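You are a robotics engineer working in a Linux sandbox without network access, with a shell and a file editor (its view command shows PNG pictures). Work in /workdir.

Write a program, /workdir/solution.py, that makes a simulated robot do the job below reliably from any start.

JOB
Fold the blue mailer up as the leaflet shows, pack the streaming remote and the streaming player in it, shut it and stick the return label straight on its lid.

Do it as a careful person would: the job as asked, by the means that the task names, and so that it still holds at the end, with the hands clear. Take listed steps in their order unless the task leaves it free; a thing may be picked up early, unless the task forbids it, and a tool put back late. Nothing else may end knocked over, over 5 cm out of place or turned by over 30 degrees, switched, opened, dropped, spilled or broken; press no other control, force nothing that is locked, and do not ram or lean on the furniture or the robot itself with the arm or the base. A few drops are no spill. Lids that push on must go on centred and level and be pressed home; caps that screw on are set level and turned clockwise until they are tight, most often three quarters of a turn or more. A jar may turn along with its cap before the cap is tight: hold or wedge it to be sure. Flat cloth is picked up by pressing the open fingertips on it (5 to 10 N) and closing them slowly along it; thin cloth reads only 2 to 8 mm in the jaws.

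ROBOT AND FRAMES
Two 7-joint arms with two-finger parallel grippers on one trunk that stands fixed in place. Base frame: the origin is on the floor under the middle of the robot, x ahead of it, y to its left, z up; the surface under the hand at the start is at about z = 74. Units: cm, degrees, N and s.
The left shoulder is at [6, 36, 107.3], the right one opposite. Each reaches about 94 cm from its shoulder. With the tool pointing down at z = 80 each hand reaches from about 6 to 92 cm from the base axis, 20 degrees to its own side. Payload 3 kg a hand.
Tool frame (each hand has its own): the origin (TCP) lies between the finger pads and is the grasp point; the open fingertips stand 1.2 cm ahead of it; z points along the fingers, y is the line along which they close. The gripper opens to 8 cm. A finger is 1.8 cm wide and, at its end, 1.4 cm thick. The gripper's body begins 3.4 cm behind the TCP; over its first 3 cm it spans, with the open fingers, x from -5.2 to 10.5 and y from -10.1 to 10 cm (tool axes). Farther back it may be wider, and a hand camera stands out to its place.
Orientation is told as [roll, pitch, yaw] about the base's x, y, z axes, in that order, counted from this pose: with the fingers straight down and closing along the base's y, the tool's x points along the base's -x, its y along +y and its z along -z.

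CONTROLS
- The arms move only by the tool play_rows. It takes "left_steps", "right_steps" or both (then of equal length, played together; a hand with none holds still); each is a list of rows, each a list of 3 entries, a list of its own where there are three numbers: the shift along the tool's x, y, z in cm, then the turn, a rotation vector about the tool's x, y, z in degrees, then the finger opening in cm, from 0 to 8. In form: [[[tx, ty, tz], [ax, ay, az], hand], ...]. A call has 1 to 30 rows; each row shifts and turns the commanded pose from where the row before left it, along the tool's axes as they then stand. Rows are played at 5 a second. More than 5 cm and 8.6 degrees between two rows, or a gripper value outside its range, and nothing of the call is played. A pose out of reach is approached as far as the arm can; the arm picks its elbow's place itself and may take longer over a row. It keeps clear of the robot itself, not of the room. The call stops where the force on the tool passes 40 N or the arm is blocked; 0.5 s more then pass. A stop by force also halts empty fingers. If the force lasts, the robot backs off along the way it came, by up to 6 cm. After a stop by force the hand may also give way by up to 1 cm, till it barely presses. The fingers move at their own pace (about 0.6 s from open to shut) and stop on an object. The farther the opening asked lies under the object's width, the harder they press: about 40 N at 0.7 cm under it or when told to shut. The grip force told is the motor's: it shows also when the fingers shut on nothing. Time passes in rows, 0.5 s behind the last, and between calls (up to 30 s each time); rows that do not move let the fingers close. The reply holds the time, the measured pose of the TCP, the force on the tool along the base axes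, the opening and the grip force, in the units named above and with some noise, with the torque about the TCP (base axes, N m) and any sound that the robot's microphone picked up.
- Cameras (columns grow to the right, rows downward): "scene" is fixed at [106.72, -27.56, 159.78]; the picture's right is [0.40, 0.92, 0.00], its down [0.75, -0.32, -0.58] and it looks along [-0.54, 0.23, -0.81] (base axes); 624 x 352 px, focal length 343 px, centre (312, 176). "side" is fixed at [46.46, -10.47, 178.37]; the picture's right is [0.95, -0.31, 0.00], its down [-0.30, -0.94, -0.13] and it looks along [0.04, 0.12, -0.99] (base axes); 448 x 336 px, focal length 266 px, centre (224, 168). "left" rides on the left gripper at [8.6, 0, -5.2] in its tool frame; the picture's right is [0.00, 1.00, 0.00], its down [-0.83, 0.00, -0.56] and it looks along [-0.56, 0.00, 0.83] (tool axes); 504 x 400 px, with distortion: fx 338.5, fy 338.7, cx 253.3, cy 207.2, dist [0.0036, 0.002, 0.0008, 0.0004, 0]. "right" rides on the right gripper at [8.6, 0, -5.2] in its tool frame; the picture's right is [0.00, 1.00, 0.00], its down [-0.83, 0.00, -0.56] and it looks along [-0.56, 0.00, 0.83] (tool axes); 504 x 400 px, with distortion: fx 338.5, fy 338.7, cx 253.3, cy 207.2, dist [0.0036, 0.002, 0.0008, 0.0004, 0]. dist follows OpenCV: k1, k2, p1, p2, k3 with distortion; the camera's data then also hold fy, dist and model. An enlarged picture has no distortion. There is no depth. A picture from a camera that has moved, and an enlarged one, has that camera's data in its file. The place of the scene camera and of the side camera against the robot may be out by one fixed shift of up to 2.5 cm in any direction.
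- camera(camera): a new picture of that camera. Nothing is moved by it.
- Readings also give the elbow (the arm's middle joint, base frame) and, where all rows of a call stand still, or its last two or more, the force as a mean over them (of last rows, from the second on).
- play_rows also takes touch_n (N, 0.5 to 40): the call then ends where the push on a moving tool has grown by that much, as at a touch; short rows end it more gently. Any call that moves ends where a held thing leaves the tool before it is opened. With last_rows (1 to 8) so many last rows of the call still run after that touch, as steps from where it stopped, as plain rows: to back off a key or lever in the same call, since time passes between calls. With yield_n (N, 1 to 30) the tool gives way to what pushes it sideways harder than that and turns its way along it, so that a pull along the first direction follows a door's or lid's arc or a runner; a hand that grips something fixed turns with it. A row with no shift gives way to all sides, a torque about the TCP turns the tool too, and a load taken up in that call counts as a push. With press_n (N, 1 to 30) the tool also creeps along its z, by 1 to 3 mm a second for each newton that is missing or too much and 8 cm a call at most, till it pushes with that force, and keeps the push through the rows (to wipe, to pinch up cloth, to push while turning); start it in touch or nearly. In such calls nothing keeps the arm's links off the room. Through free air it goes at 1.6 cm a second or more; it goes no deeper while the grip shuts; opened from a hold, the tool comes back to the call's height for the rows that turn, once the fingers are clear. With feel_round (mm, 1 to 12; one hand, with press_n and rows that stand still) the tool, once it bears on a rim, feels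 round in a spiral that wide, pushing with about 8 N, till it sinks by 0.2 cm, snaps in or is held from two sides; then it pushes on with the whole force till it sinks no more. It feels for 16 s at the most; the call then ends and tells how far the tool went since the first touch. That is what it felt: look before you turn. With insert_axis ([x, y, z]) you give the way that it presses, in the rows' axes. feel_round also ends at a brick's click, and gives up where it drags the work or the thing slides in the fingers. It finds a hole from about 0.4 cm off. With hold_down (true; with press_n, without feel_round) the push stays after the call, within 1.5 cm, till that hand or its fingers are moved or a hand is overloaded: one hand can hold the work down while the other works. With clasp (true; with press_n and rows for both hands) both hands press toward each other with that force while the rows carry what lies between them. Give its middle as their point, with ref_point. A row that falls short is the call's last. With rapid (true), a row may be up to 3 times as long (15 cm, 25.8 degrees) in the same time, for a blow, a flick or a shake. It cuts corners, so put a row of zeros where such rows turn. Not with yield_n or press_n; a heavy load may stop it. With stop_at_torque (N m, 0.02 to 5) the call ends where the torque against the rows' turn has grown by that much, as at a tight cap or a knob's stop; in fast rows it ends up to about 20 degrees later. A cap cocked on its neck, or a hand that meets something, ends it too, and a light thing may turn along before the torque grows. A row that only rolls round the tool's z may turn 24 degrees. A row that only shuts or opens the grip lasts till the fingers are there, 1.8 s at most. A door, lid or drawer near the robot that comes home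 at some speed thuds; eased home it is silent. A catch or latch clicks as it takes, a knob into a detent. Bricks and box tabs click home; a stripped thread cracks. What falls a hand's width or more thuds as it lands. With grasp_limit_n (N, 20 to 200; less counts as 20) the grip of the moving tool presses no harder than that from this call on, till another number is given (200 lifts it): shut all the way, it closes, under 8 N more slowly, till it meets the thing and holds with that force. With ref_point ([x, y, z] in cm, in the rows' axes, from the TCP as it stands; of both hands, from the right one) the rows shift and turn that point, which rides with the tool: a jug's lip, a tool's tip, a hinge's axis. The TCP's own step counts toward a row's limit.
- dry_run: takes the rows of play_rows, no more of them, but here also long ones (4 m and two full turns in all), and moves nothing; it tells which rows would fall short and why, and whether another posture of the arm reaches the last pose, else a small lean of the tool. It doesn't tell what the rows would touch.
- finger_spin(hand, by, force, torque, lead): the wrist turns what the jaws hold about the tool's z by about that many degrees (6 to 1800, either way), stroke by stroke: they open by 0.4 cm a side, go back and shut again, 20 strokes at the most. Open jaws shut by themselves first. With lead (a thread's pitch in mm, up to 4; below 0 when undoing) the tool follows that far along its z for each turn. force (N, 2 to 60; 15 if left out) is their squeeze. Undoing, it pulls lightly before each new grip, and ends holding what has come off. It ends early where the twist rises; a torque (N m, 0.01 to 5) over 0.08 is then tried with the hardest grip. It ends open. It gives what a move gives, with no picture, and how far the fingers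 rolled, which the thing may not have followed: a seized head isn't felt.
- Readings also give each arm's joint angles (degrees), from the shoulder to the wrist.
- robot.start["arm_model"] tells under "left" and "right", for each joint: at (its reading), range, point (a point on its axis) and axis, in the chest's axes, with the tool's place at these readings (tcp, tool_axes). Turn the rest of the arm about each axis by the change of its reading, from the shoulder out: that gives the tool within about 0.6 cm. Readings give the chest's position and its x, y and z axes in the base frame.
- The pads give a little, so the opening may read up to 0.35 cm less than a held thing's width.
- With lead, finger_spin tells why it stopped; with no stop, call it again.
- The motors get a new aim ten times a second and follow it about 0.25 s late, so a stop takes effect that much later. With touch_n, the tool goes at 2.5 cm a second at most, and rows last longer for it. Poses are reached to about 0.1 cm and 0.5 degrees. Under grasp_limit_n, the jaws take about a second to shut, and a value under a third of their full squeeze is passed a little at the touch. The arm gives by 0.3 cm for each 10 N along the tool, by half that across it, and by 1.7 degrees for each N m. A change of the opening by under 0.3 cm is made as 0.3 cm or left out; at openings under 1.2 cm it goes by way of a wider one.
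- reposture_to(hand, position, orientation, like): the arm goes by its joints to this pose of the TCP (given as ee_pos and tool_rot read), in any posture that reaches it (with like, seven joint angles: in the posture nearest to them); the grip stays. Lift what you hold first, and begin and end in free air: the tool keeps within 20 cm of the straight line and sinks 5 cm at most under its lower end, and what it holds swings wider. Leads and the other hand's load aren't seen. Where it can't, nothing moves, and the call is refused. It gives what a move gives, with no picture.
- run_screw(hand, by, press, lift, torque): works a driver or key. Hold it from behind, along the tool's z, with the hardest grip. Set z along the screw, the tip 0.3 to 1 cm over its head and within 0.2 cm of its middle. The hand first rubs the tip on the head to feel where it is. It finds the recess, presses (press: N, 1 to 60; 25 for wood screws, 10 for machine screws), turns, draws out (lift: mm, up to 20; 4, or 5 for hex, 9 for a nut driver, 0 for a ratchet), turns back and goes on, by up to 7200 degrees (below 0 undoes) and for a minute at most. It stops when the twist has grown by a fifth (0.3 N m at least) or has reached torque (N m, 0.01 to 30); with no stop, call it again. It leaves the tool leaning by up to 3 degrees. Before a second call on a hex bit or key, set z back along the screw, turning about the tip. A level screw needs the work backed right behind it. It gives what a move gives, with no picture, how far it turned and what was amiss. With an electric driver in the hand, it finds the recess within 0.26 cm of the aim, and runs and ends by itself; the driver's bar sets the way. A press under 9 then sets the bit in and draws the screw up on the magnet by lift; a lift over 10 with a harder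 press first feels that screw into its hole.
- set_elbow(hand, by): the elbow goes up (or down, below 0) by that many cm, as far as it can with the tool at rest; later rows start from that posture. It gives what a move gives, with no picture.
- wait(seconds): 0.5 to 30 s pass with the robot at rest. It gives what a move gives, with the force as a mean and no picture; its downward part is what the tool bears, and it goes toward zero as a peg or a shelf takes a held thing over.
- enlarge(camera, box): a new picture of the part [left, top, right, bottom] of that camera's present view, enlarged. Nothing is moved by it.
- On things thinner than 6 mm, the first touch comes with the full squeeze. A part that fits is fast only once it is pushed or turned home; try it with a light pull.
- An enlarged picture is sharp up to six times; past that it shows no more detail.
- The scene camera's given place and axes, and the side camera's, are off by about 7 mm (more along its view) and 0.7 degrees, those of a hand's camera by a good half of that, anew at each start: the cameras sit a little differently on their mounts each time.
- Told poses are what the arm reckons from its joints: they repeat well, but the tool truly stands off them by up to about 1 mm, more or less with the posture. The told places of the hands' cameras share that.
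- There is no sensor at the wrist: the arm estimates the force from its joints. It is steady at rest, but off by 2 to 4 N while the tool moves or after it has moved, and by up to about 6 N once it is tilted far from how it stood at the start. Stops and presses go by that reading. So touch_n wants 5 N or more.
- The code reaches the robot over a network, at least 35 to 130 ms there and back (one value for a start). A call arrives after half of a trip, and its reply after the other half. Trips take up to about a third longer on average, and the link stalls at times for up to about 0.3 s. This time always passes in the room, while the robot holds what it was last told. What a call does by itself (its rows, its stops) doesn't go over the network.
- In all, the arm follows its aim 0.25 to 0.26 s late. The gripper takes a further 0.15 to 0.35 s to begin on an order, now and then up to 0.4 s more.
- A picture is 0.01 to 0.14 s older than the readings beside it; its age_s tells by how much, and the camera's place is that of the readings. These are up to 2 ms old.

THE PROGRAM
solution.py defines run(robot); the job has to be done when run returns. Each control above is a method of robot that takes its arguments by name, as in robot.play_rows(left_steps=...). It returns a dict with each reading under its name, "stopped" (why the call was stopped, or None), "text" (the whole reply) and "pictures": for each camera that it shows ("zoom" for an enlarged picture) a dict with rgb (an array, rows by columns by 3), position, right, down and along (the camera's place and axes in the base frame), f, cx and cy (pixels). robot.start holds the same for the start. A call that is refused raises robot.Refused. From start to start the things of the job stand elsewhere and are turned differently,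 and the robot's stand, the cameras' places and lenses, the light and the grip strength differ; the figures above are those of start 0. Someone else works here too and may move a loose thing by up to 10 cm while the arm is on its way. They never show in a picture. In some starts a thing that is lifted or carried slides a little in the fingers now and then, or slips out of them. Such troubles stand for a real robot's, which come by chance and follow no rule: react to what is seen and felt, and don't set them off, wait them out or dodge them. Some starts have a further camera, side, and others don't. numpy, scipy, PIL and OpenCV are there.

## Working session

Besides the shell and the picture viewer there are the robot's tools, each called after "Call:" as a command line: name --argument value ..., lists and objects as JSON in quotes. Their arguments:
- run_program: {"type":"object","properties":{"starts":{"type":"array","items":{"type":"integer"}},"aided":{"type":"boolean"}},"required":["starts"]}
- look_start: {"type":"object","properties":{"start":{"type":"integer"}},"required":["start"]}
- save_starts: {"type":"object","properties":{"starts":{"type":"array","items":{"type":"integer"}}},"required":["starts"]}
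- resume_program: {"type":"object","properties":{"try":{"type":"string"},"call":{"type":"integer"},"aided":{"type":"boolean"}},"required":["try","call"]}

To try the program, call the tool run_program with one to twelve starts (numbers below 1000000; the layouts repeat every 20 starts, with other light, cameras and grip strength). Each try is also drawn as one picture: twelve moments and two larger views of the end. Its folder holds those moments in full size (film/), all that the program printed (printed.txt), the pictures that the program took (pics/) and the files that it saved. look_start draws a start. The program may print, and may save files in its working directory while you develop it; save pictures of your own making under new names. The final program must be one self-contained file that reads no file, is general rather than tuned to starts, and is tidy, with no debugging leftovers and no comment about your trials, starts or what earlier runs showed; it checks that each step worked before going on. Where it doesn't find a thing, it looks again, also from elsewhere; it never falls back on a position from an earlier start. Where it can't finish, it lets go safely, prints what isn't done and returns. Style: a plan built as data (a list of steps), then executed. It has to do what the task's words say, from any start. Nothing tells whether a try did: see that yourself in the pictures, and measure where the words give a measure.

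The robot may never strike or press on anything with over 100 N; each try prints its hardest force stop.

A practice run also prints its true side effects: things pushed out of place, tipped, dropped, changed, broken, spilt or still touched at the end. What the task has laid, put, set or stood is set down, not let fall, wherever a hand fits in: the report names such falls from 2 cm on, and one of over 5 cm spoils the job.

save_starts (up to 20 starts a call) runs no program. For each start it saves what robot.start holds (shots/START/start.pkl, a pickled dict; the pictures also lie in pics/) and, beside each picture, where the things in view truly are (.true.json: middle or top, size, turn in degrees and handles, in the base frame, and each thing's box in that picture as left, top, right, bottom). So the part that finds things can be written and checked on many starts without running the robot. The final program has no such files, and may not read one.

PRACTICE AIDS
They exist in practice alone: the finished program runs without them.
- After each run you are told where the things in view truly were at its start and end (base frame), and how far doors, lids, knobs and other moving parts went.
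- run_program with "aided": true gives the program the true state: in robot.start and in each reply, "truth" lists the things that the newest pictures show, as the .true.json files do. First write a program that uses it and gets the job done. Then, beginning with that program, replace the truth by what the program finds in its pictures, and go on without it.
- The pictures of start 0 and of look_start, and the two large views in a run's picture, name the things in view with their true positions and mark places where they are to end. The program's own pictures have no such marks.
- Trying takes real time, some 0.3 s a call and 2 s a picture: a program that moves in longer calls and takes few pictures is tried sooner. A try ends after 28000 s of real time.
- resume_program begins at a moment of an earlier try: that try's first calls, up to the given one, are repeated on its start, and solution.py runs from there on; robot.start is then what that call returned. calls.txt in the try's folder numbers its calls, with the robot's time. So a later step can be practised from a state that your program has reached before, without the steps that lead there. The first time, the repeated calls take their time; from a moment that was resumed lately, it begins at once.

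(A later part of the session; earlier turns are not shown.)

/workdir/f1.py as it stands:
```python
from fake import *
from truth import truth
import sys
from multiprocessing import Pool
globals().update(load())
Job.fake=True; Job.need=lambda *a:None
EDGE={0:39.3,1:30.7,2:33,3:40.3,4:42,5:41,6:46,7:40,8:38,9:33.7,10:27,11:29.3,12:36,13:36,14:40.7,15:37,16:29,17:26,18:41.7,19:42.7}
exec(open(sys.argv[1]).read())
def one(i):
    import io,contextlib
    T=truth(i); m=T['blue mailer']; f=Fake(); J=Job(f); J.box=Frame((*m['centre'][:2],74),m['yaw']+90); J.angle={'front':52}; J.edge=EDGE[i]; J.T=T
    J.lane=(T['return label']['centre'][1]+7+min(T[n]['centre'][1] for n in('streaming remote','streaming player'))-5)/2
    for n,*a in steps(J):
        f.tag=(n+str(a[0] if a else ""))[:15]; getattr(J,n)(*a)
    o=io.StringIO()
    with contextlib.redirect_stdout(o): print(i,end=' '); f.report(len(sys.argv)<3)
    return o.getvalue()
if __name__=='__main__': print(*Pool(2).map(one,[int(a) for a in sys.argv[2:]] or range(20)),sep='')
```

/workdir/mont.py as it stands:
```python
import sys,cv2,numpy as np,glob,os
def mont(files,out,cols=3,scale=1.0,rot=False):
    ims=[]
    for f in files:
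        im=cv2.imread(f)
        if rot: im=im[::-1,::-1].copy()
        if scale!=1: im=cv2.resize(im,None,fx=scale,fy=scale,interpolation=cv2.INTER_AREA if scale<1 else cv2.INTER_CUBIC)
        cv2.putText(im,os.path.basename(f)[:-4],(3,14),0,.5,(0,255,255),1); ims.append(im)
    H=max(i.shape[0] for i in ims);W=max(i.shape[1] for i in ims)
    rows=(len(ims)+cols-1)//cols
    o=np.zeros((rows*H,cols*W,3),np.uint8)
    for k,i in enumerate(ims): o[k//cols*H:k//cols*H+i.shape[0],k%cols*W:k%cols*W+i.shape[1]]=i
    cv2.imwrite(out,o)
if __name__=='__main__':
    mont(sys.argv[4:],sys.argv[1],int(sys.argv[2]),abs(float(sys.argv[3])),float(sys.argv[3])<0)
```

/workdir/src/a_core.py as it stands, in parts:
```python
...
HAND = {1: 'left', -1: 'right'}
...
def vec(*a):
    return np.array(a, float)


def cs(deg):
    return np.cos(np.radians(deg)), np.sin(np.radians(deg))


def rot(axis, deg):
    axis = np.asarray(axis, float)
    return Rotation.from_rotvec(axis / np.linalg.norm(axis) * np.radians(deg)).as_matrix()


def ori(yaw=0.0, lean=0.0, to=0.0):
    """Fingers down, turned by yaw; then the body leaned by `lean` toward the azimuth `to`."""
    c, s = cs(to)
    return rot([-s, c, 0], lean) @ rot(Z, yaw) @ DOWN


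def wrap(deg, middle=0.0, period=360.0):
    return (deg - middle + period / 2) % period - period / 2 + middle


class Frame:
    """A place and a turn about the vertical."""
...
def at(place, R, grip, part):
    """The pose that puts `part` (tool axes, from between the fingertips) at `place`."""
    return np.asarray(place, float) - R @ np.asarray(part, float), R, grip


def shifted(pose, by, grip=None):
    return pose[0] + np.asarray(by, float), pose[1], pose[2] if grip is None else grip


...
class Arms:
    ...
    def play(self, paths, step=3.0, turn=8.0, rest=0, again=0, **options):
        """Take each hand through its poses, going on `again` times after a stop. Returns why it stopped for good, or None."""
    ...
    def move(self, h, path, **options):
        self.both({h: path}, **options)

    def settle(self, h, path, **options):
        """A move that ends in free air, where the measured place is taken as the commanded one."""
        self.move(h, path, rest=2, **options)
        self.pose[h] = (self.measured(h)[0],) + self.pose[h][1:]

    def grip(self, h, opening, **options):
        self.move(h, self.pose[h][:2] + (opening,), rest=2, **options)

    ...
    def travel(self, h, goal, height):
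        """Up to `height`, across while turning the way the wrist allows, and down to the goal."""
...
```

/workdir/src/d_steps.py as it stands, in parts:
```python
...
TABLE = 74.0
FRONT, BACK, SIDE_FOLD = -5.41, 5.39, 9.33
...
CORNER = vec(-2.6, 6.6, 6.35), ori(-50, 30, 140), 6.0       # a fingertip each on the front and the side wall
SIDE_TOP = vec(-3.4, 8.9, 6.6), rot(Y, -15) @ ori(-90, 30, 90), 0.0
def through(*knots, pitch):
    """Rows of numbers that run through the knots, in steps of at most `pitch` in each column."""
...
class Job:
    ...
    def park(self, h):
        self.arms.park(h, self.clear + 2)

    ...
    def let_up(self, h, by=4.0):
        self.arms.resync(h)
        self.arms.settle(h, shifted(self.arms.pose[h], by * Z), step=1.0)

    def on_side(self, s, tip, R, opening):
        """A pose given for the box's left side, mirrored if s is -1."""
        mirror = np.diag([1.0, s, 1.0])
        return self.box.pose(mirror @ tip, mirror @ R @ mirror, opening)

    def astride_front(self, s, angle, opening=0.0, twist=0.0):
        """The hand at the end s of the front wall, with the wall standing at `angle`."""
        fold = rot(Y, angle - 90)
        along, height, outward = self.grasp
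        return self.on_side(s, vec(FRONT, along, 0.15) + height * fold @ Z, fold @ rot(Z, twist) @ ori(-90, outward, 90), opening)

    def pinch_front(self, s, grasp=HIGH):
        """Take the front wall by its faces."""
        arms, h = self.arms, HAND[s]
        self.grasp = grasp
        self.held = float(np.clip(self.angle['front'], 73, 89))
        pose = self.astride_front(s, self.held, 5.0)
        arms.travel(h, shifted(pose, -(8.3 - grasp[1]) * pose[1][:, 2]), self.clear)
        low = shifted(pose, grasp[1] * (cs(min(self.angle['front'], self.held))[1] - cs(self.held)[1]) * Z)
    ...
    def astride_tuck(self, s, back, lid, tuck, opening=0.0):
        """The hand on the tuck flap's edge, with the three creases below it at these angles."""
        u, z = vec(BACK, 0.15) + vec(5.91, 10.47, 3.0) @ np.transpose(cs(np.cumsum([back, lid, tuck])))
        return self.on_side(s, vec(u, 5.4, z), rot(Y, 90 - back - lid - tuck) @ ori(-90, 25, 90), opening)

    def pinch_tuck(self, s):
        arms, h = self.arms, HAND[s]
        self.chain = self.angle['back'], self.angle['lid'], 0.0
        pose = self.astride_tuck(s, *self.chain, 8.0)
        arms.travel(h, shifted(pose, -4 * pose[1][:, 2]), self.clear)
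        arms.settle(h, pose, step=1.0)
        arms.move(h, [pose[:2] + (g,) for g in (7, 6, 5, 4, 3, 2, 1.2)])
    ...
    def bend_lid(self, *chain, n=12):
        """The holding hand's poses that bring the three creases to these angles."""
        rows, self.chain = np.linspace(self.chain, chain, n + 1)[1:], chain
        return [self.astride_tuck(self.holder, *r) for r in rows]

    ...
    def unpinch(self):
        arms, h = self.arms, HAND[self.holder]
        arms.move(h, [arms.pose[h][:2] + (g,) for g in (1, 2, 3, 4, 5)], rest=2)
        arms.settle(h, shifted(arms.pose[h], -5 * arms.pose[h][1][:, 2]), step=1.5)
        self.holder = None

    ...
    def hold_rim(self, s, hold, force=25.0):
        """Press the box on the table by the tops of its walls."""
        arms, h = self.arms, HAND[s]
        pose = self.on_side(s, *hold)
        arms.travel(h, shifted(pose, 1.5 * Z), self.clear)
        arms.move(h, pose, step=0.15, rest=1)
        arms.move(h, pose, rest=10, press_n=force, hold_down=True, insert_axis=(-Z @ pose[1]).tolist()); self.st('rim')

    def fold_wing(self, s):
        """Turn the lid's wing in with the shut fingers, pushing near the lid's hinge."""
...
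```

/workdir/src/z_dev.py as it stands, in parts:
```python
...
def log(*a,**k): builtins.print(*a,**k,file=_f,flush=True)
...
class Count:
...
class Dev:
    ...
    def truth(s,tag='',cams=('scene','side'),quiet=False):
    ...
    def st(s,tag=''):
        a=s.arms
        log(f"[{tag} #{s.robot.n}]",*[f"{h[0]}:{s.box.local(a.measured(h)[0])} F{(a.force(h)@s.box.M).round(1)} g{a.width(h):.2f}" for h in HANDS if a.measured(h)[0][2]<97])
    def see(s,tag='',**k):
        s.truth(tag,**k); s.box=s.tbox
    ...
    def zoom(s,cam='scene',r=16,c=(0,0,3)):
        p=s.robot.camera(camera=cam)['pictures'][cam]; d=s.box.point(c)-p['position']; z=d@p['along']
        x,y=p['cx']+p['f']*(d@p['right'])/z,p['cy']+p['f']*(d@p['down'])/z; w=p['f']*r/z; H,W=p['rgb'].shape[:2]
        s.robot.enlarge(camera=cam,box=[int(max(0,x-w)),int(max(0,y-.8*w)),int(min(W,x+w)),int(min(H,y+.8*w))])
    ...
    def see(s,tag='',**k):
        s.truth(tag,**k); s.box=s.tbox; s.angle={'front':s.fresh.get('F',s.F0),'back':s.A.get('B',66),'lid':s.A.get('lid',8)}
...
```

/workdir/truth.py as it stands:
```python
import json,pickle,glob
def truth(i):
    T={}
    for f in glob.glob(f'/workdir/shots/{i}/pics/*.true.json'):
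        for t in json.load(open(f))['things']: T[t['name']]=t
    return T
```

Call:
resume_program --try "060_start12" --call 317 --aided true

```text
start 12: the program ran to its end; ended at 628 s after 51 calls; force stops 0; side effects: rp box front is still touched; picture: runs/061_start12/film.png
truly, at the start (base frame, cm): blue mailer middle [55.3, -5.3, 74.1], turned -87.0 degrees; streaming remote middle [47.3, 25.4, 74.8], turned -68.0 degrees; blue mailer inside top [55.7, -5.3, 74.3], turned -87.0 degrees; streaming player middle [65.1, 24.0, 74.8], turned -109.0 degrees; return label middle [59.4, -44.0, 81.5], turned -78.0 degrees; blue mailer right inner wall middle [56.2, -24.1, 74.1], turned to 0.0 degrees (shut 90.0, open 0.0); blue mailer right wall top middle [56.1, -20.9, 74.1], turned to 0.0 degrees (shut 90.0, open 0.0); blue mailer right outer wall middle [55.9, -17.6, 74.1], turned to -0.0 degrees (shut 90.0, open 0.0); blue mailer right front ear middle [47.7, -17.1, 74.1], turned to -0.0 degrees (shut 90.0, open 0.0); blue mailer right back ear middle [64.1, -16.3, 74.1], turned to 0.0 degrees (shut 90.0, open 0.0); label feeder middle [63.4, -43.1, 77.7], turned -78.0 degrees; blue mailer front wall middle [47.0, -5.8, 74.1], turned to 0.0 degrees (shut 90.0, open 0.0); blue mailer right lid wing middle [72.4, -14.8, 74.1], turned to 0.0 degrees (shut 90.0, open 0.0); blue mailer left inner wall middle [54.3, 13.5, 74.1], turned to 0.0 degrees (shut 90.0, open 0.0); blue mailer back wall middle [63.6, -4.9, 74.1], turned to -0.0 degrees (shut 90.0, open 0.0); blue mailer left wall top middle [54.5, 10.2, 74.1], turned to 0.0 degrees (shut 90.0, open 0.0)
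truly, at the end (base frame, cm): blue mailer middle [55.8, -2.7, 74.2], turned -90.0 degrees; streaming remote middle [47.3, 25.4, 74.8], turned -68.0 degrees; blue mailer inside top [56.2, -2.7, 74.3], turned -90.0 degrees; streaming player middle [65.1, 24.0, 74.8], turned -109.0 degrees; return label middle [59.4, -44.0, 81.5], turned -78.0 degrees; blue mailer right wall top middle [55.8, -11.7, 80.1], turned to 85.5 degrees (shut 90.0, open 0.0); blue mailer right front ear middle [52.8, -11.7, 77.0], turned to 89.5 degrees (shut 90.0, open 0.0); blue mailer right inner wall middle [55.8, -11.3, 77.2], turned to 93.8 degrees (shut 90.0, open 0.0); blue mailer right outer wall middle [55.8, -12.0, 77.2], turned to 89.5 degrees (shut 90.0, open 0.0); blue mailer front wall middle [50.4, -2.7, 77.1], turned to 89.4 degrees (shut 90.0, open 0.0); blue mailer right lid wing middle [61.5, -13.0, 85.4], turned to -1.4 degrees (shut 90.0, open 0.0); blue mailer lid middle [61.5, -2.7, 85.4], turned to -2.0 degrees (shut 90.0, open 0.0); blue mailer back wall middle [61.2, -2.7, 77.2], turned to 89.3 degrees (shut 90.0, open 0.0); blue mailer tuck flap middle [61.8, -2.7, 93.2], turned to -1.2 degrees (shut 90.0, open 0.0); blue mailer left wall top middle [55.8, 6.4, 80.1], turned to 81.9 degrees (shut 90.0, open 0.0); blue mailer left inner wall middle [55.8, 6.0, 77.3], turned to 97.3 degrees (shut 90.0, open 0.0)
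truly, parts that move: blue mailer right inner wall turns from 90 (shut) to 0 (open) degrees: 0 at the start, 0 to 105.6 on the way, 93.8 at the end; blue mailer right wall top turns from 90 (shut) to 0 (open) degrees: 0 at the start, 0 to 99.4 on the way, 85.5 at the end; blue mailer right outer wall turns from 90 (shut) to 0 (open) degrees: -0 at the start, -0 to 90.4 on the way, 89.5 at the end; blue mailer right front ear turns from 90 (shut) to 0 (open) degrees: -0 at the start, -0 to 90 on the way, 89.5 at the end; blue mailer right back ear turns from 90 (shut) to 0 (open) degrees: 0 at the start, 0 to 0 on the way, 0 at the end; blue mailer front wall turns from 90 (shut) to 0 (open) degrees: 0 at the start, 0 to 90.9 on the way, 89.4 at the end; blue mailer right lid wing turns from 90 (shut) to 0 (open) degrees: 0 at the start, -1.4 to 0 on the way, -1.4 at the end; blue mailer left inner wall turns from 90 (shut) to 0 (open) degrees: 0 at the start, 0 to 106.1 on the way, 97.3 at the end
```

```bash
cd /workdir && ./lg 170; python3 mont.py v/a.png 3 1 $(ls runs/061*/pics/*zoom.png)
```

```text
/workdir/runs/061_start12
  <start #2> B=88 F=88 LI=33 LO=90 RFE=90 RI=94 RO=90 RT=86 | box [55.8  -2.72] -0.0 z 74.1 tilt 0
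[0 #4] l:[-1.61  8.35  1.89] F[-0.7 -1.8  2.6] g2.02 r:[-3.37 -8.92  6.73] F[ 0.7  1.1 14.5] g0.00
[6 #5] l:[-1.62  8.54  1.95] F[ 1.8 -2.7  1.7] g1.61 r:[-3.37 -8.92  6.73] F[ 0.2  1.1 14.1] g0.00
[12 #6] l:[-1.69  8.84  1.96] F[-1.6 -3.   4.6] g1.25 r:[-3.36 -8.88  6.72] F[ 0.3  2.7 15.7] g0.00
[16 #7] l:[-1.72  8.81  1.95] F[ 2.7 -7.1  1. ] g1.36 r:[-3.36 -8.86  6.72] F[ 0.   3.  15.8] g0.00
  >> heard: click, click
[8 #8] l:[-1.68  8.92  1.88] F[-0.7 -3.4  0.4] g1.12 r:[-3.36 -8.87  6.72] F[ 0.4  3.1 15.6] g0.00
[0 #9] l:[-1.62  9.03  1.89] F[-0.9  0.3  2.8] g0.95 r:[-3.36 -8.86  6.71] F[ 0.3  2.8 15.6] g0.00
    swing@12 r [-11 -24  -1 143   0  61 -11] 
    swing@17 l [-10 -24  -1 144   0  61 -11] 
  <free #20> RFE=90 RO=90 RT=86 | box [55.8  -2.68] 0.0 z 74.1 tilt 0
[rim #27] r:[-2.55 -6.58  6.7 ] F[ 1.  -0.7 24.4] g5.94
  <held #29> B=89 F=90 LI=97 LT=82 RFE=90 RI=94 RO=90 RT=86 | box [55.81 -2.69] -0.0 z 74.2 tilt 0
[at #31] l:[ 8.44 11.55 10.19] F[ 2.  -2.9  1.3] g0.00 r:[-2.56 -6.56  6.7 ] F[ 2.3 -0.9 23.3] g5.94
[60 #32] l:[ 3.26 11.51 10.68] F[ 4.7 -0.7  0.5] g0.00 r:[-2.71 -6.55  6.68] F[-2.4  0.3 24. ] g5.98
  < #34> F=91 LI=97 LO=90 LT=82 LW=39 RFE=90 RI=94 RO=90 RT=86 lid=4 | box [55.78 -2.67] 0.3 z 74.4 tilt 3
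[100 #35] l:[ 1.87  8.21 10.95] F[ 2.4 -1.3  2. ] g0.00 r:[-2.56 -6.54  6.69] F[ 2.3 -0.3 25.1] g5.94
  < #37> F=90 LI=97 LO=90 LT=82 LW=103 RFE=90 RI=94 RO=90 RT=86 | box [55.8  -2.66] 0.6 z 74.2 tilt 0
[140 #38] l:[ 2.61  6.17 10.9 ] F[ 0.7 -0.7  1. ] g0.00 r:[-2.58 -6.55  6.69] F[ 1.8 -0.3 25. ] g5.94
  < #40> F=90 LI=97 LO=90 LT=82 LW=144 RFE=90 RI=94 RO=90 RT=86 lid=-2 | box [55.8 -2.7] 0.0 z 74.2 tilt 0
[185 #41] l:[ 4.5   4.66 10.64] F[-0.7 -0.6  2.3] g0.00 r:[-2.57 -6.54  6.69] F[ 1.9 -0.6 25.6] g5.94
  < #43> B=88 F=89 LI=97 LO=90 LT=82 LW=172 RFE=90 RI=94 RO=90 RT=86 lid=-8 | box [55.8 -2.7] 0.0 z 74.1 tilt 0
    swing@46 l [-10 -24  -1 144   0  61 -11] 
  <wing #49> B=89 F=89 LI=97 LT=82 RFE=90 RI=94 RO=90 RT=86 lid=-2 | box [55.81 -2.69] -0.0 z 74.2 tilt 0
```

View /workdir/v/a.png

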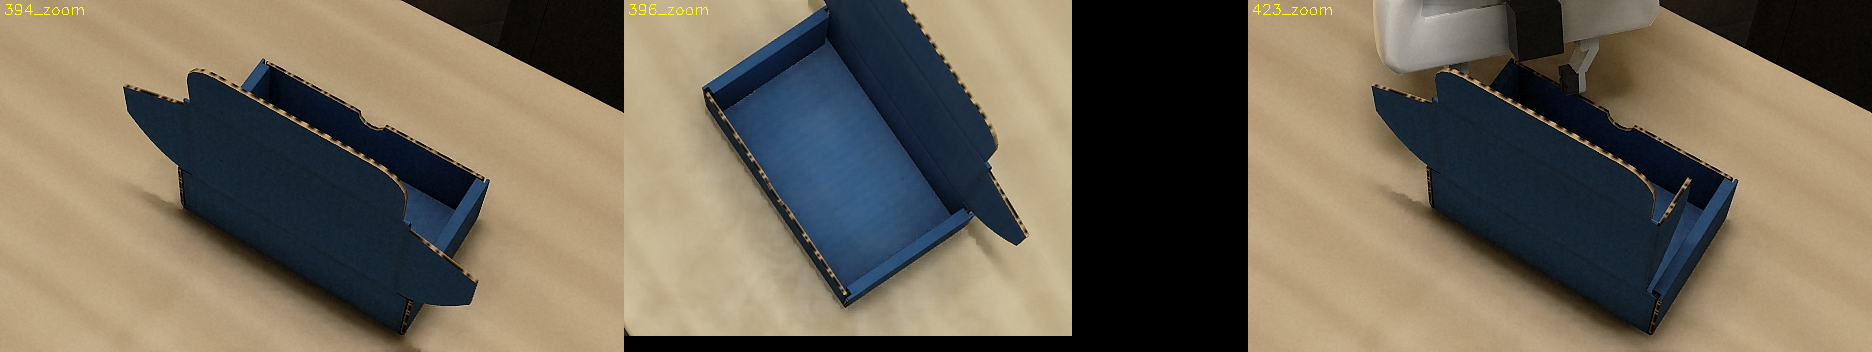

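```bash
cd /workdir && cat rect.py | head -30; python3 mont.py v/a.png 3 1 $(for i in 17 10 11 16 1 2; do echo shots/$i/pics/000_scene.png; done)
```

```text
import cv2,pickle,numpy as np
def rectify(c,x0=20,x1=100,y0=-65,y1=55,S=3,z=74):
    U,V=np.meshgrid(np.arange(x1,x0,-1/S),np.arange(y1,y0,-1/S),indexing='ij')
    P=np.stack([U,V,U*0+z],-1)
    d=P-c['position']; zz=d@c['along']; x=c['cx']+c['f']*(d@c['right'])/zz-.5; y=c['cy']+c['f']*(d@c['down'])/zz-.5
    return cv2.remap(c['rgb'],x.astype('f4'),y.astype('f4'),cv2.INTER_LINEAR)
if __name__=='__main__':
    ims=[]
    for i in range(20):
        d=pickle.load(open(f'shots/{i}/start.pkl','rb'))
        im=rectify(d['pictures']['scene'])
        for x in (30,40): cv2.line(im,(0,(100-x)*3),(360,(100-x)*3),(255,0,0),1)
        cv2.putText(im,str(i),(5,20),0,.7,(255,255,0),2); ims.append(im)
    cv2.imwrite('v/a.png',np.vstack([np.hstack(ims[k*4:k*4+4]) for k in range(5)])[...,::-1])
```

View /workdir/v/a.png

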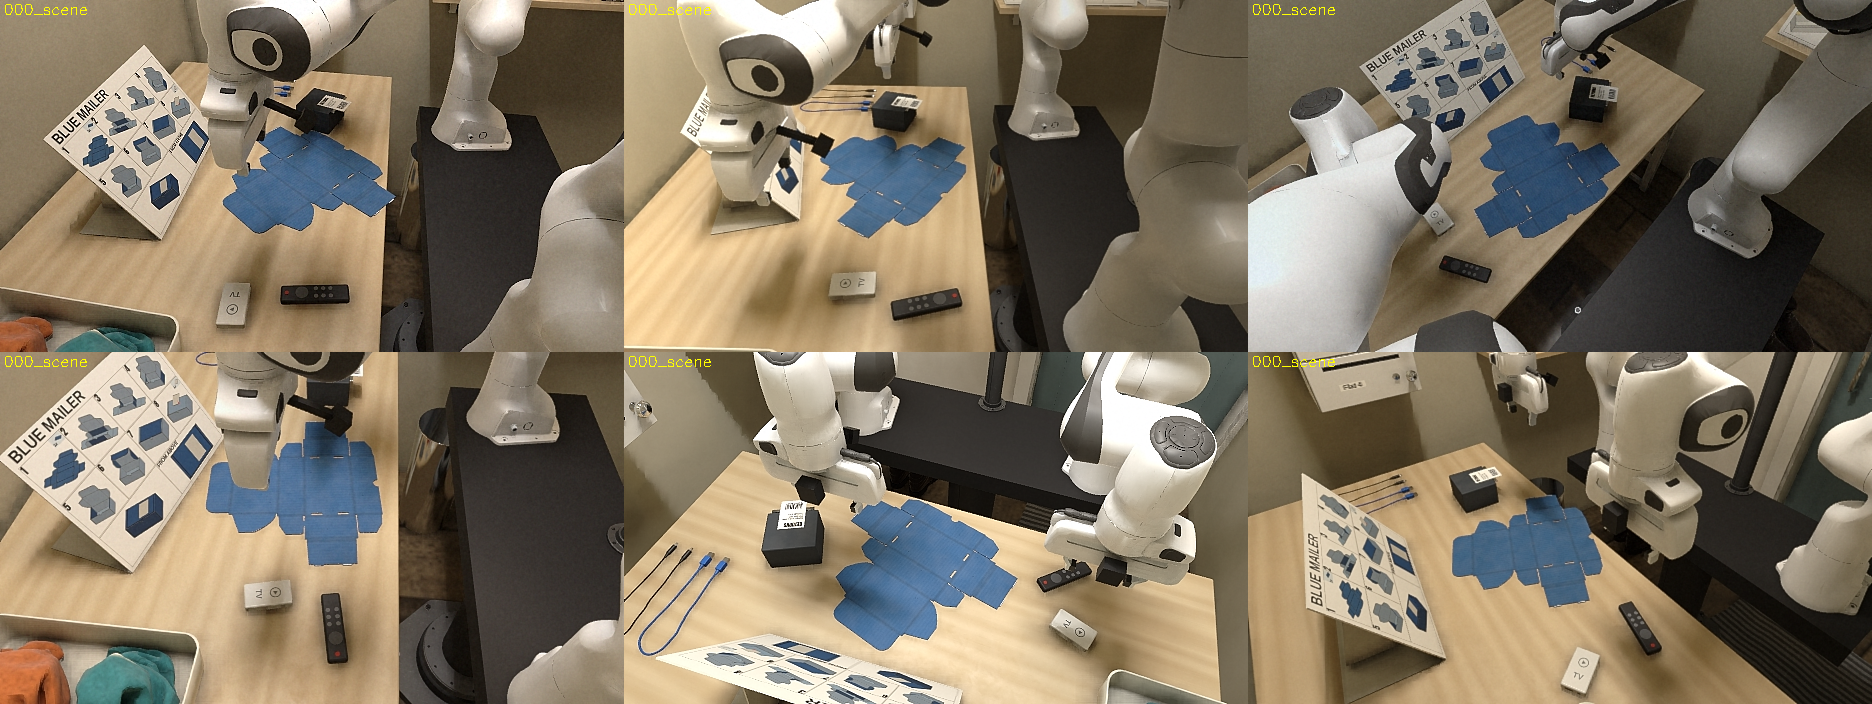

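```bash
cd /workdir && python3 - <<'E'
s=open('src/d_steps.py').read()
s=s.replace("""        u, z = vec(BACK, 0.15) + vec(5.91, 10.47, 3.0) @ np.transpose(cs(np.cumsum([back, lid, tuck])))
        return self.on_side(s, vec(u, 5.4, z), rot(Y, 90 - back - lid - tuck) @ ori(-90, 25, 90), opening)

    def pinch_tuck(self, s):
        arms, h = self.arms, HAND[s]
        self.chain = self.angle['back'], self.angle['lid'], 0.0
        pose = self.astride_tuck(s, *self.chain, 8.0)
        arms.travel(h, shifted(pose, -4 * pose[1][:, 2]), self.clear)
""","""        along, height, outward = self.grasp
        u, z = vec(BACK, 0.15) + vec(5.91, 10.47, height) @ np.transpose(cs(np.cumsum([back, lid, tuck])))
        return self.on_side(s, vec(u, along, z), rot(Y, 90 - back - lid - tuck) @ ori(-90, outward, 90), opening)

    def pinch_tuck(self, s, grasp=(5.4, 3.0, 25)):
        arms, h = self.arms, HAND[s]
        self.chain, self.grasp = (self.angle['back'], self.angle['lid'], 0.0), grasp
        pose = self.astride_tuck(s, *self.chain, 8.0)
        arms.travel(h, shifted(pose, -(7 - grasp[1]) * pose[1][:, 2]), self.clear)
""")
s+='''
    def crease_tuck(self, s):
        """Fold the tuck flap in while the same grip bends the lid back, out of the way."""
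        arms, h = self.arms, HAND[s]
        self.pinch_tuck(s, (3.0, 1.0, 0)); self.st('pinched'); self.truth()
        for chain in ((88, -15, 30), (88, -40, 60), (88, -70, 90), (88, -100, 117)):
            arms.move(h, self.bend_lid(*chain), rest=1); self.st(chain); self.truth()
        self.zoom(c=(8,0,5))
        arms.move(h, self.bend_lid(88, -60, 62), rest=1); self.st('back'); self.truth()
        self.unpinch()
'''
open('src/d_steps.py','w').write(s)
E
cat > s3.py <<'E'
import os
def steps(J):
    J.box=Frame((float(os.environ.get('X',55)),J.lane+3,74),0); J.angle={'front':90,'back':89,'lid':-2}; J.clear=100
    return [('hold_rim',1,CORNER),('fold_wing',-1),('crease_tuck',-1)]
E
python3 f1.py s3.py 12; ./f3 s3.py
cat > src/y_run.py <<'E'


def run(robot):
    robot=Count(robot)
    J=type('J',(Job,Dev),{})(robot); arms=J.arms
    J.see('start'); J.edge=36; J.clear=TABLE+26
    J.let_up('right'); J.park('right'); J.see('free'); J.hold_rim(1,CORNER); J.see('held'); J.angle.update(lid=-2,back=89); J.fold_wing(-1); J.truth('wing')
    J.crease_tuck(-1); J.park('right'); J.see('tuck'); J.zoom(c=(8,0,5)); J.let_up('left'); J.park('left'); J.see('free'); J.zoom(c=(8,0,5)); J.zoom('side',c=(8,0,5))
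E
./mk
```

```text
12   hold_rim1        gap 29.6 hand2/hand2  err 0.0 margin  16 l6 own  22 low  7.1 cam
  fold_wing-1      gap  6.6 hand1/hand2  err 0.0 margin  29 r4 own  25 low  5.8 cam
!!crease_tuck-1    gap  4.4 box/bulge    err 0.0 margin  43 r4 own  32 low  7.0 hand2

crease_tuck-1 | gap 1.6 w5/bulge n 8 | err []
hold_rim1 | gap 35.2 elb/elb n 0 | err [('13', 0.4, 'l4')]
```

Call:
resume_program --try "061_start12" --call 366 --aided true

```text
start 12: the program ran to its end; ended at 718 s after 73 calls; force stops 0; side effects: none; picture: runs/062_start12/film.png
truly, at the start (base frame, cm): blue mailer middle [55.3, -5.3, 74.1], turned -87.0 degrees; streaming remote middle [47.3, 25.4, 74.8], turned -68.0 degrees; blue mailer inside top [55.7, -5.3, 74.3], turned -87.0 degrees; streaming player middle [65.1, 24.0, 74.8], turned -109.0 degrees; return label middle [59.4, -44.0, 81.5], turned -78.0 degrees; blue mailer right inner wall middle [56.2, -24.1, 74.1], turned to 0.0 degrees (shut 90.0, open 0.0); blue mailer right wall top middle [56.1, -20.9, 74.1], turned to 0.0 degrees (shut 90.0, open 0.0); blue mailer right outer wall middle [55.9, -17.6, 74.1], turned to -0.0 degrees (shut 90.0, open 0.0); blue mailer right front ear middle [47.7, -17.1, 74.1], turned to -0.0 degrees (shut 90.0, open 0.0); blue mailer right back ear middle [64.1, -16.3, 74.1], turned to 0.0 degrees (shut 90.0, open 0.0); label feeder middle [63.4, -43.1, 77.7], turned -78.0 degrees; blue mailer front wall middle [47.0, -5.8, 74.1], turned to 0.0 degrees (shut 90.0, open 0.0); blue mailer right lid wing middle [72.4, -14.8, 74.1], turned to 0.0 degrees (shut 90.0, open 0.0); blue mailer left inner wall middle [54.3, 13.5, 74.1], turned to 0.0 degrees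 (shut 90.0, open 0.0); blue mailer back wall middle [63.6, -4.9, 74.1], turned to -0.0 degrees (shut 90.0, open 0.0); blue mailer left wall top middle [54.5, 10.2, 74.1], turned to 0.0 degrees (shut 90.0, open 0.0)
truly, at the end (base frame, cm): blue mailer middle [55.5, -2.7, 74.1], turned -90.0 degrees; streaming remote middle [47.3, 25.4, 74.8], turned -68.0 degrees; blue mailer inside top [55.9, -2.7, 74.3], turned -90.0 degrees; streaming player middle [65.1, 24.0, 74.8], turned -109.0 degrees; return label middle [59.4, -44.0, 81.5], turned -78.0 degrees; label feeder middle [63.4, -43.1, 77.7], turned -78.0 degrees; bottom letter boxes door middle [69.7, -70.6, 107.0], turned to 0.0 degrees (shut 0.0, open 105.0); network plug middle [71.6, -53.8, 74.6], turned 90.0 degrees; teal t-shirt middle [78.0, 43.3, 78.1], its own corners (two of the hem, then the upper outer ends) [[84.4, 43.3, 74.6], [78.3, 43.1, 74.6], [74.5, 52.7, 74.6], [83.0, 35.2, 74.6]], the middle of its top edge [70.4, 46.2, 75.1], 18% lying open; blue mailer right wall top middle [55.4, -11.8, 80.1], turned to 85.5 degrees (shut 90.0, open 0.0); blue mailer right lid wing middle [63.8, -10.9, 85.0], turned to 91.6 degrees (shut 90.0, open 0.0); network plug middle [71.6, -58.2, 74.6], turned 90.0 degrees; blue mailer right outer wall middle [55.4, -12.1, 77.1], turned to 89.5 degrees (shut 90.0, open 0.0)
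truly, parts that move: blue mailer right inner wall turns from 90 (shut) to 0 (open) degrees: 0 at the start, 0 to 93.8 on the way, 93.7 at the end; blue mailer right wall top turns from 90 (shut) to 0 (open) degrees: 0 at the start, 0 to 85.5 on the way, 85.5 at the end; blue mailer right outer wall turns from 90 (shut) to 0 (open) degrees: -0 at the start, -0 to 90.3 on the way, 89.5 at the end; blue mailer right front ear turns from 90 (shut) to 0 (open) degrees: -0 at the start, -0 to -0 on the way, -0 at the end; blue mailer right back ear turns from 90 (shut) to 0 (open) degrees: 0 at the start, 0 to 0 on the way, 0 at the end; blue mailer front wall turns from 90 (shut) to 0 (open) degrees: 0 at the start, 0 to 91.3 on the way, 90.8 at the end; blue mailer right lid wing turns from 90 (shut) to 0 (open) degrees: 0 at the start, -1.4 to 171.9 on the way, 91.6 at the end; blue mailer left inner wall turns from 90 (shut) to 0 (open) degrees: 0 at the start, 0 to 106.1 on the way, 97.3 at the end
```

```bash
cd /workdir && ./lg 170; python3 mont.py v/a.png 4 .9 $(ls runs/062*/pics/*zoom.png | tail -4)
```

```text
/workdir/runs/062_start12
  <start #2> B=89 F=89 LFE=90 LI=97 LT=82 LW=93 RI=94 RO=90 RT=86 lid=-2 | box [55.81 -2.69] -0.0 z 74.2 tilt 0
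    swing@5 r [-10 -24  -1 144   0  61 -11] 
  <free #8> RO=90 RT=86 | box [55.63 -2.69] -1.0 z 74.1 tilt 0
[rim #11] l:[-2.6   6.59  6.67] F[-1.   1.  25.2] g5.94
  <held #13> B=89 F=91 LFE=90 LI=97 LO=90 LT=82 LW=93 RI=94 RT=86 | box [55.61 -2.66] -0.6 z 74.1 tilt 0
[at #15] l:[-2.52  6.57  6.67] F[-0.7  0.6 24.9] g5.94 r:[  8.14 -11.53  10.41] F[ 1.2  2.  -3.3] g0.00
[60 #16] l:[-2.7   6.54  6.65] F[-6.5  1.8 24.5] g6.01 r:[  3.   -11.46  10.55] F[ 3.9  0.3 -4.4] g0.00
  < #18> B=91 F=91 LFE=90 LI=97 LO=90 LT=82 LW=93 RO=90 RT=86 RW=45 lid=7 | box [55.6 -2.7] -0.7 z 74.4 tilt 2
[100 #19] l:[-2.49  6.53  6.68] F[-1.2  0.4 23.9] g5.96 r:[ 1.63 -8.3  10.66] F[ 2.5  0.6 -2.3] g0.00
  < #21> B=91 F=91 LFE=90 LI=97 LO=90 LT=82 LW=93 RO=90 RT=86 RW=104 lid=3 | box [55.62 -2.72] -1.0 z 74.2 tilt 0
[140 #22] l:[-2.48  6.54  6.67] F[-0.9  0.9 25.2] g5.94 r:[ 2.28 -6.16 10.67] F[ 0.2  0.4 -1.2] g0.00
  < #24> F=91 LFE=90 LI=97 LO=90 LT=82 LW=93 RO=90 RT=86 RW=140 | box [55.63 -2.72] -1.0 z 74.2 tilt 0
[185 #25] l:[-2.48  6.54  6.67] F[-0.6  0.5 25.2] g5.94 r:[ 4.29 -4.58 10.61] F[-0.5  1.1 -3.1] g0.00
  < #27> F=91 LFE=90 LI=97 LO=90 LT=82 LW=93 RI=94 RO=90 RT=86 RW=172 lid=-6 | box [55.63 -2.7 ] -0.9 z 74.1 tilt 0
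  <wing #30> F=91 LFE=90 LI=97 LO=90 LT=82 LW=93 RI=94 RO=90 RT=86 RW=92 lid=-2 | box [55.68 -2.75] -0.9 z 74.2 tilt 0
[pinched #35] l:[-2.47  6.5   6.67] F[-0.6  0.4 25.2] g5.94 r:[ 6.08 -3.07 17.44] F[ 0.5  0.7 -1. ] g0.29
  < #37> B=89 F=91 LFE=90 LI=97 LO=90 LT=82 LW=93 RO=90 RT=86 RW=92 lid=-2 | box [55.68 -2.74] -0.8 z 74.2 tilt 0
[(88, -15, 30) #38] l:[-2.47  6.5   6.67] F[-0.   0.2 25. ] g5.94 r:[ 8.38 -3.03 17.12] F[-2.7  0.7  3.6] g0.29
  < #40> B=86 F=91 LFE=90 LI=97 LO=90 LT=82 LW=93 RO=90 RT=86 RW=92 lid=-10 tuck=25 | box [55.7  -2.72] -0.6 z 74.1 tilt 0
[(88, -40, 60) #41] l:[-2.47  6.5   6.67] F[ 0.1  0.  24.8] g5.94 r:[12.36 -2.99 15.1 ] F[-0.6  2.   5.1] g0.29
  < #43> B=85 F=91 LFE=90 LI=97 LO=90 LT=82 LW=93 RT=86 RW=92 lid=-34 tuck=56 | box [55.71 -2.73] -0.6 z 74.1 tilt 0
[(88, -70, 90) #44] l:[-2.47  6.49  6.67] F[-0.1  0.2 25.1] g5.94 r:[15.34 -3.01 10.52] F[2.  2.8 3.6] g0.29
  < #46> B=88 F=91 LFE=90 LI=97 LO=90 LT=82 LW=93 RT=86 RW=92 lid=-68 tuck=88 | box [55.71 -2.73] -0.6 z 74.1 tilt 0
[(88, -100, 117) #47] l:[-2.47  6.49  6.67] F[-0.1 -0.  24.9] g5.94 r:[15.66 -3.01  5.01] F[ 3.5 -0.5  3.1] g0.29
  < #49> B=90 F=91 LFE=90 LI=97 LO=90 LT=82 LW=93 RT=86 RW=92 lid=-100 tuck=116 | box [55.71 -2.73] -0.6 z 74.1 tilt 0
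[back #52] l:[-2.48  6.49  6.67] F[ 0.6  0.  24.5] g5.94 r:[14.9  -3.01 11.85] F[-0.2  3.4 -1.1] g0.29
  < #54> B=90 F=91 LBE=90 LFE=90 LI=97 LO=90 LT=82 LW=93 RW=92 lid=-62 tuck=62 | box [55.71 -2.73] -0.6 z 74.2 tilt 0
    swing@58 r [-10 -24  -2 144  -1  61 -10] 
  <tuck #61> B=90 F=91 LBE=90 LFE=90 LI=97 LO=90 LT=82 LW=93 RI=94 RT=86 lid=-54 | box [55.71 -2.73] -0.6 z 74.2 tilt 0
    swing@66 l [-11 -24  -1 144   0  61 -11] 
  <free #69> RO=90 RT=86 RW=92 | box [55.45 -2.74] 0.0 z 74.1 tilt 0
```

View /workdir/v/a.png

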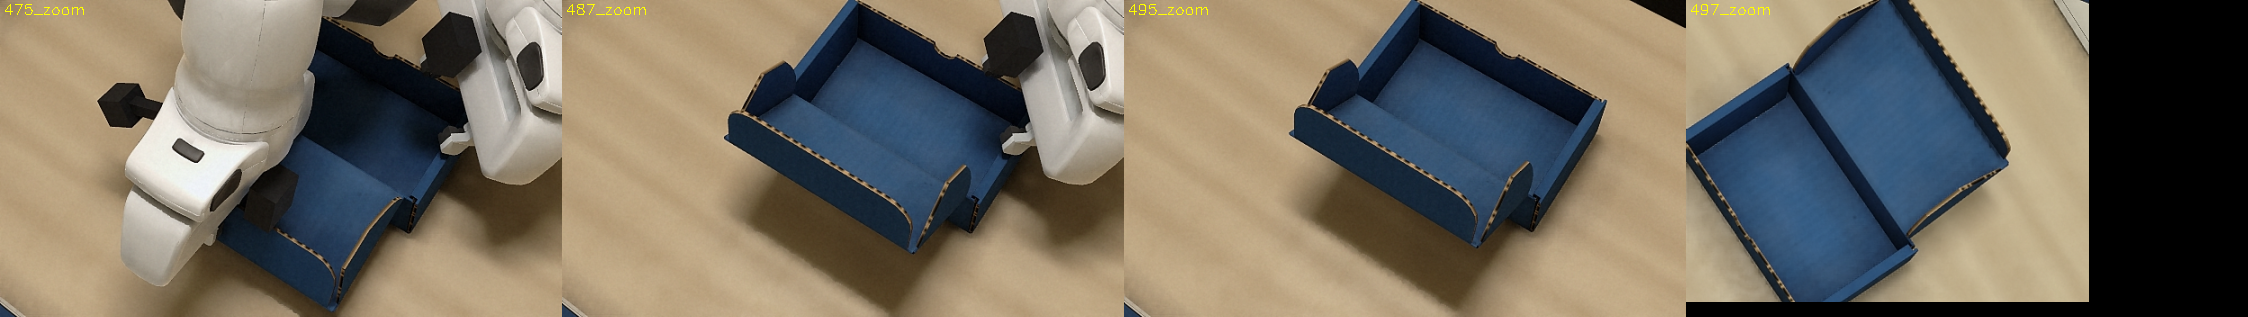

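```bash
cd /workdir && cat >> src/d_steps.py <<'E'

    # ------------------------------------------------------------ packing

    def pick(self, place, width, low):
        """Take a thing across its width; `place` has its x along the thing's length."""
        arms, h = self.arms, 'left'
        pose = place.o + low * Z, ori(wrap(place.yaw, -90, 180)), min(width + 2.6, 8)
        arms.travel(h, shifted(pose, 3 * Z), self.clear)
        arms.settle(h, pose, step=0.8)
        arms.move(h, [pose[:2] + (width + g,) for g in (2, 1.4, 0.8, 0.4)])
        arms.grip(h, width - 1.2); self.st('gripped')
        arms.move(h, shifted(arms.pose[h], 1.0 * Z), step=0.4, rest=1); self.st('lifted')

    def put(self, width, z):
        arms, h = self.arms, 'left'

        def pose(u, z, opening=width - 1.2):
            return self.box.pose(vec(u, 0.8, z), ori(-90), opening)

        arms.travel(h, pose(-2.5, 8.2), TABLE + 8.2); self.st('over')
        arms.move(h, [pose(0, 8), pose(0, z + 1)], step=0.6); self.st('in'); self.truth()
        arms.play({h: pose(0, z)}, step=0.2, rest=1); self.st('down'); self.truth()
        arms.move(h, [pose(0, z, width + g) for g in (0, 0.6)], rest=3); self.truth('let go')
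        arms.settle(h, [pose(0, 7.5, width + 0.6), pose(-2.5, 9, width + 0.6)], step=0.8)

    def shut_lid(self):
        """One finger brings the lid over; then the other turns the tuck flap in behind the front wall."""
        arms, h = self.arms, 'left'

        def along(angle, length, off=0.0):
            c, n = cs(angle)
            return vec(off * c - length * n, 0, length * c + off * n)

        def crease(lid):
            return vec(BACK, 1.5, 6.06) + along(lid, 10.47)

        def behind(lid, drop, pitch):
            place = crease(lid) + (along(lid, -drop, 0.15) if lid > 0 else vec(0.15, 0, -drop))
            return self.box.pose(*at(place, rot(Y, -pitch) @ ori(-90), 8.0, (0, 4, 0)))

        def astride(lid, tuck, a, b):
            rear, front = crease(lid) + along(lid, -a, 0.15), crease(lid) + along(lid + tuck, b, 0.15)
            u, _, z = rear - front
            return self.box.pose((rear + front) / 2, rot(Y, -np.degrees(np.arctan2(z, u))) @ ori(-90), min(np.hypot(u, z), 8.0))

        start = behind(self.angle['lid'], -1.2, 0)
        arms.travel(h, shifted(start, self.box.M @ vec(2, 0, 5)), self.clear)
        arms.move(h, shifted(start, self.box.M @ vec(2, 0, 0)), step=1.0); self.st('behind')
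        for knots in (((self.angle['lid'], -1.2, 0), (-30, 0.6, 0)), ((-30, 0.6, 0), (0, 2.5, 0), (18, 3.5, -5))):
            arms.move(h, [behind(*r) for r in through(*knots, pitch=(3, 1, 3))], rest=1); self.st(knots[-1]); self.truth()
        self.let_up('right', 1.0)
        arms.move('right', shifted(arms.pose['right'], self.box.M @ vec(-3, -8, 4)), step=1.5); self.truth('alone')
        self.park('right')
        arms.move(h, [behind(*r) for r in through((18, 3.5, -5), (45, 4, -22), pitch=(2, 1, 3))], rest=1); self.st(45); self.truth()
        knots = (45, 50, 4, 4.3), (47, 85, 4, 4.3), (52, 113, 4, 3.6), (62, 114, 4, 3.0), (70, 112, 4, 2.4)
        for a, b in zip(knots, knots[1:]):
            arms.move(h, [astride(*r) for r in through(a, b, pitch=(1.5, 3, 1, 1))], rest=1); self.st(b); self.truth()
        self.zoom()
        last = astride(*knots[-1])
        rear = last[0] + last[1][:, 1] * last[2] / 2
        arms.move(h, at(rear, self.box.M @ ori(-90), 7.0, (0, 3.5, 0)), step=0.5, turn=3, rest=1); self.st('opened'); self.truth()
        arms.move(h, [self.box.pose(*at(crease(a) + along(a, -4, 0.15), ori(-90), 7.0, (0, 3.5, 0))) for a in range(70, 93, 2)], rest=2); self.st('shut'); self.truth()
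        self.let_up(h, 6)
E
cat > src/y_run.py <<'E'


def run(robot):
    robot=Count(robot)
    J=type('J',(Job,Dev),{})(robot); arms=J.arms
    J.see('start'); J.edge=36; J.clear=TABLE+26
    J.hold_rim(-1,SIDE_TOP,15); J.see('held')
    for c,yaw,w,low,z in (((47.3,25.4),-68+90,3.6,0.65,1.85),((65.1,24.0),-109+90,5.2,0.5,2.5)):
        J.pick(Frame((*c,74),yaw),w,low); J.put(w,z)
    J.park('left'); J.see('packed'); J.zoom(); log({k:v for k,v in J.T.items() if 'stream' in k})
    J.angle['lid']=J.A.get('lid',-56); J.shut_lid(); J.park('left'); J.see('end'); J.zoom()
E
./mk
```

```text
(no output)
```

Call:
resume_program --try "062_start12" --call 435 --aided true

```text
start 12: the program crashed; ended at 765 s after 28 calls; force stops 1, the hardest at 47 N; side effects: rp box right roll is still touched; tw basket is still touched; picture: runs/063_start12/film.png
truly, at the start (base frame, cm): blue mailer middle [55.3, -5.3, 74.1], turned -87.0 degrees; streaming remote middle [47.3, 25.4, 74.8], turned -68.0 degrees; blue mailer inside top [55.7, -5.3, 74.3], turned -87.0 degrees; streaming player middle [65.1, 24.0, 74.8], turned -109.0 degrees; return label middle [59.4, -44.0, 81.5], turned -78.0 degrees; blue mailer right inner wall middle [56.2, -24.1, 74.1], turned to 0.0 degrees (shut 90.0, open 0.0); blue mailer right wall top middle [56.1, -20.9, 74.1], turned to 0.0 degrees (shut 90.0, open 0.0); blue mailer right outer wall middle [55.9, -17.6, 74.1], turned to -0.0 degrees (shut 90.0, open 0.0); blue mailer right front ear middle [47.7, -17.1, 74.1], turned to -0.0 degrees (shut 90.0, open 0.0); blue mailer right back ear middle [64.1, -16.3, 74.1], turned to 0.0 degrees (shut 90.0, open 0.0); label feeder middle [63.4, -43.1, 77.7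], turned -78.0 degrees; blue mailer front wall middle [47.0, -5.8, 74.1], turned to 0.0 degrees (shut 90.0, open 0.0); blue mailer right lid wing middle [72.4, -14.8, 74.1], turned to 0.0 degrees (shut 90.0, open 0.0); blue mailer left inner wall middle [54.3, 13.5, 74.1], turned to 0.0 degrees (shut 90.0, open 0.0); blue mailer back wall middle [63.6, -4.9, 74.1], turned to -0.0 degrees (shut 90.0, open 0.0); blue mailer left wall top middle [54.5, 10.2, 74.1], turned to 0.0 degrees (shut 90.0, open 0.0)
truly, at the end (base frame, cm): blue mailer middle [55.5, -2.7, 74.1], turned -90.0 degrees; streaming remote middle [55.6, -1.9, 75.1], turned 0.0 degrees; blue mailer inside top [55.9, -2.7, 74.3], turned -90.0 degrees; streaming player middle [65.1, 24.0, 74.8], turned -109.0 degrees; return label middle [59.4, -44.0, 81.5], turned -78.0 degrees; blue mailer right wall top middle [55.5, -11.7, 80.1], turned to 85.6 degrees (shut 90.0, open 0.0); blue mailer right inner wall middle [55.5, -11.3, 77.2], turned to 93.7 degrees (shut 90.0, open 0.0); blue mailer right outer wall middle [55.5, -12.0, 77.1], turned to 89.5 degrees (shut 90.0, open 0.0); blue mailer front wall middle [50.2, -2.7, 77.1], turned to 90.6 degrees (shut 90.0, open 0.0); blue mailer right lid wing middle [64.1, -10.9, 84.9], turned to 91.6 degrees (shut 90.0, open 0.0); blue mailer back wall middle [61.0, -2.7, 77.1], turned to 89.3 degrees (shut 90.0, open 0.0); blue mailer lid middle [65.3, -2.7, 83.1], turned to -54.4 degrees (shut 90.0, open 0.0); blue mailer left back ear middle [58.7, 6.3, 77.0], turned to 89.5 degrees (shut 90.0, open 0.0); blue mailer left wall top middle [55.6, 6.3, 80.1], turned to 82.0 degrees (shut 90.0, open 0.0); blue mailer left inner wall middle [55.6, 6.0, 77.2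], turned to 97.3 degrees (shut 90.0, open 0.0); blue mailer left outer wall middle [55.6, 6.7, 77.1], turned to 89.6 degrees (shut 90.0, open 0.0)
truly, parts that move: blue mailer right inner wall turns from 90 (shut) to 0 (open) degrees: 0 at the start, 0 to 93.8 on the way, 93.7 at the end; blue mailer right wall top turns from 90 (shut) to 0 (open) degrees: 0 at the start, 0 to 85.6 on the way, 85.6 at the end; blue mailer right outer wall turns from 90 (shut) to 0 (open) degrees: -0 at the start, -0 to 89.6 on the way, 89.5 at the end; blue mailer right front ear turns from 90 (shut) to 0 (open) degrees: -0 at the start, -0 to 89.5 on the way, 89.5 at the end; blue mailer right back ear turns from 90 (shut) to 0 (open) degrees: 0 at the start, 0 to 0 on the way, 0 at the end; blue mailer front wall turns from 90 (shut) to 0 (open) degrees: 0 at the start, 0 to 91.3 on the way, 90.6 at the end; blue mailer right lid wing turns from 90 (shut) to 0 (open) degrees: 0 at the start, -1.4 to 171.9 on the way, 91.6 at the end; blue mailer left inner wall turns from 90 (shut) to 0 (open) degrees: 0 at the start, 0 to 97.3 on the way, 97.3 at the end
Traceback (most recent call last):
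  File "solution.py", line 713, in run
    J.pick(Frame((*c,74),yaw),w,low); J.put(w,z)
    ~~~~~~^^^^^^^^^^^^^^^^^^^^^^^^^^
  File "solution.py", line 578, in pick
    arms.move(h, [pose[:2] + (width + g,) for g in (2, 1.4, 0.8, 0.4)])
    ~~~~~~~~~^^^^^^^^^^^^^^^^^^^^^^^^^^^^^^^^^^^^^^^^^^^^^^^^^^^^^^^^^^
  File "solution.py", line 142, in move
    self.both({h: path}, **options)
    ~~~~~~~~~^^^^^^^^^^^^^^^^^^^^^^
  File "solution.py", line 139, in both
    raise Trouble(stopped)
<run_path>.Trouble: stopped in row 2 (left hand): the force on the tool passed its limit at 47 N (the readings are from after the stop); the commanded pose is now the measured one
```

```bash
cd /workdir && ./lg 170; python3 mont.py v/a.png 4 .9 $(ls runs/063*/pics/*zoom.png | tail -3)
```

```text
/workdir/runs/063_start12
  <start #2> RFE=90 RO=90 RT=86 RW=92 | box [55.45 -2.74] 0.0 z 74.1 tilt 0
[rim #5] r:[-3.5  -8.85  6.74] F[-1.5  1.5 14.1] g0.00
  <held #7> B=90 F=91 LI=97 LO=90 LT=82 RFE=90 RI=94 RO=90 RT=86 RW=92 lid=-52 | box [55.48 -2.74] -0.4 z 74.1 tilt 0
[gripped #11] l:[-8.38 28.08  0.68] F[1.2 0.5 0.3] g3.54 r:[-3.47 -8.87  6.73] F[-1.5  1.3 15.9] g0.00
[lifted #12] l:[-8.34 28.04  1.66] F[ 1.4 -0.2 -0.5] g3.54 r:[-3.47 -8.88  6.73] F[-1.4  1.1 15.8] g0.00
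[over #14] l:[-2.54  0.77  8.2 ] F[ 1.5 -0.4 -1.6] g3.54 r:[-3.46 -8.88  6.73] F[-1.8  1.1 15.9] g0.00
[in #15] l:[-0.    0.84  2.94] F[ 0.5 -0.9  0.5] g3.54 r:[-3.46 -8.89  6.73] F[-1.1  1.2 14.2] g0.00
  < #17> B=90 F=91 LBE=90 LI=97 LO=90 LT=82 LW=93 RFE=90 RI=94 RO=90 RT=86 lid=-69 | box [55.48 -2.74] -0.4 z 74.1 tilt 0
[down #18] l:[0.01 0.85 2.04] F[ 1.8 -0.6  1.4] g3.54 r:[-3.46 -8.89  6.73] F[-0.5  1.3 13.6] g0.00
  < #20> B=90 F=91 LBE=90 LI=97 LO=90 LT=82 LW=93 RFE=90 RI=94 RO=90 RT=86 lid=-82 | box [55.48 -2.74] -0.4 z 74.1 tilt 0
  <let go #23> B=89 F=91 LBE=90 LI=97 LO=90 LT=82 LW=93 RFE=90 RI=94 RO=90 RT=86 lid=-82 | box [55.48 -2.72] -0.2 z 74.1 tilt 0
  STOP@28 stopped in row 2 (left hand): the force on the tool passed its limit at 47 N (the readings are from after the 
ls: cannot access 'runs/063*/pics/*zoom.png': No such file or directory
Traceback (most recent call last):
  File "/workdir/mont.py", line 15, in <module>
    mont(sys.argv[4:],sys.argv[1],int(sys.argv[2]),abs(float(sys.argv[3])),float(sys.argv[3])<0)
    ~~~~^^^^^^^^^^^^^^^^^^^^^^^^^^^^^^^^^^^^^^^^^^^^^^^^^^^^^^^^^^^^^^^^^^^^^^^^^^^^^^^^^^^^^^^^
  File "/workdir/mont.py", line 9, in mont
    H=max(i.shape[0] for i in ims);W=max(i.shape[1] for i in ims)
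ValueError: max() iterable argument is empty
```

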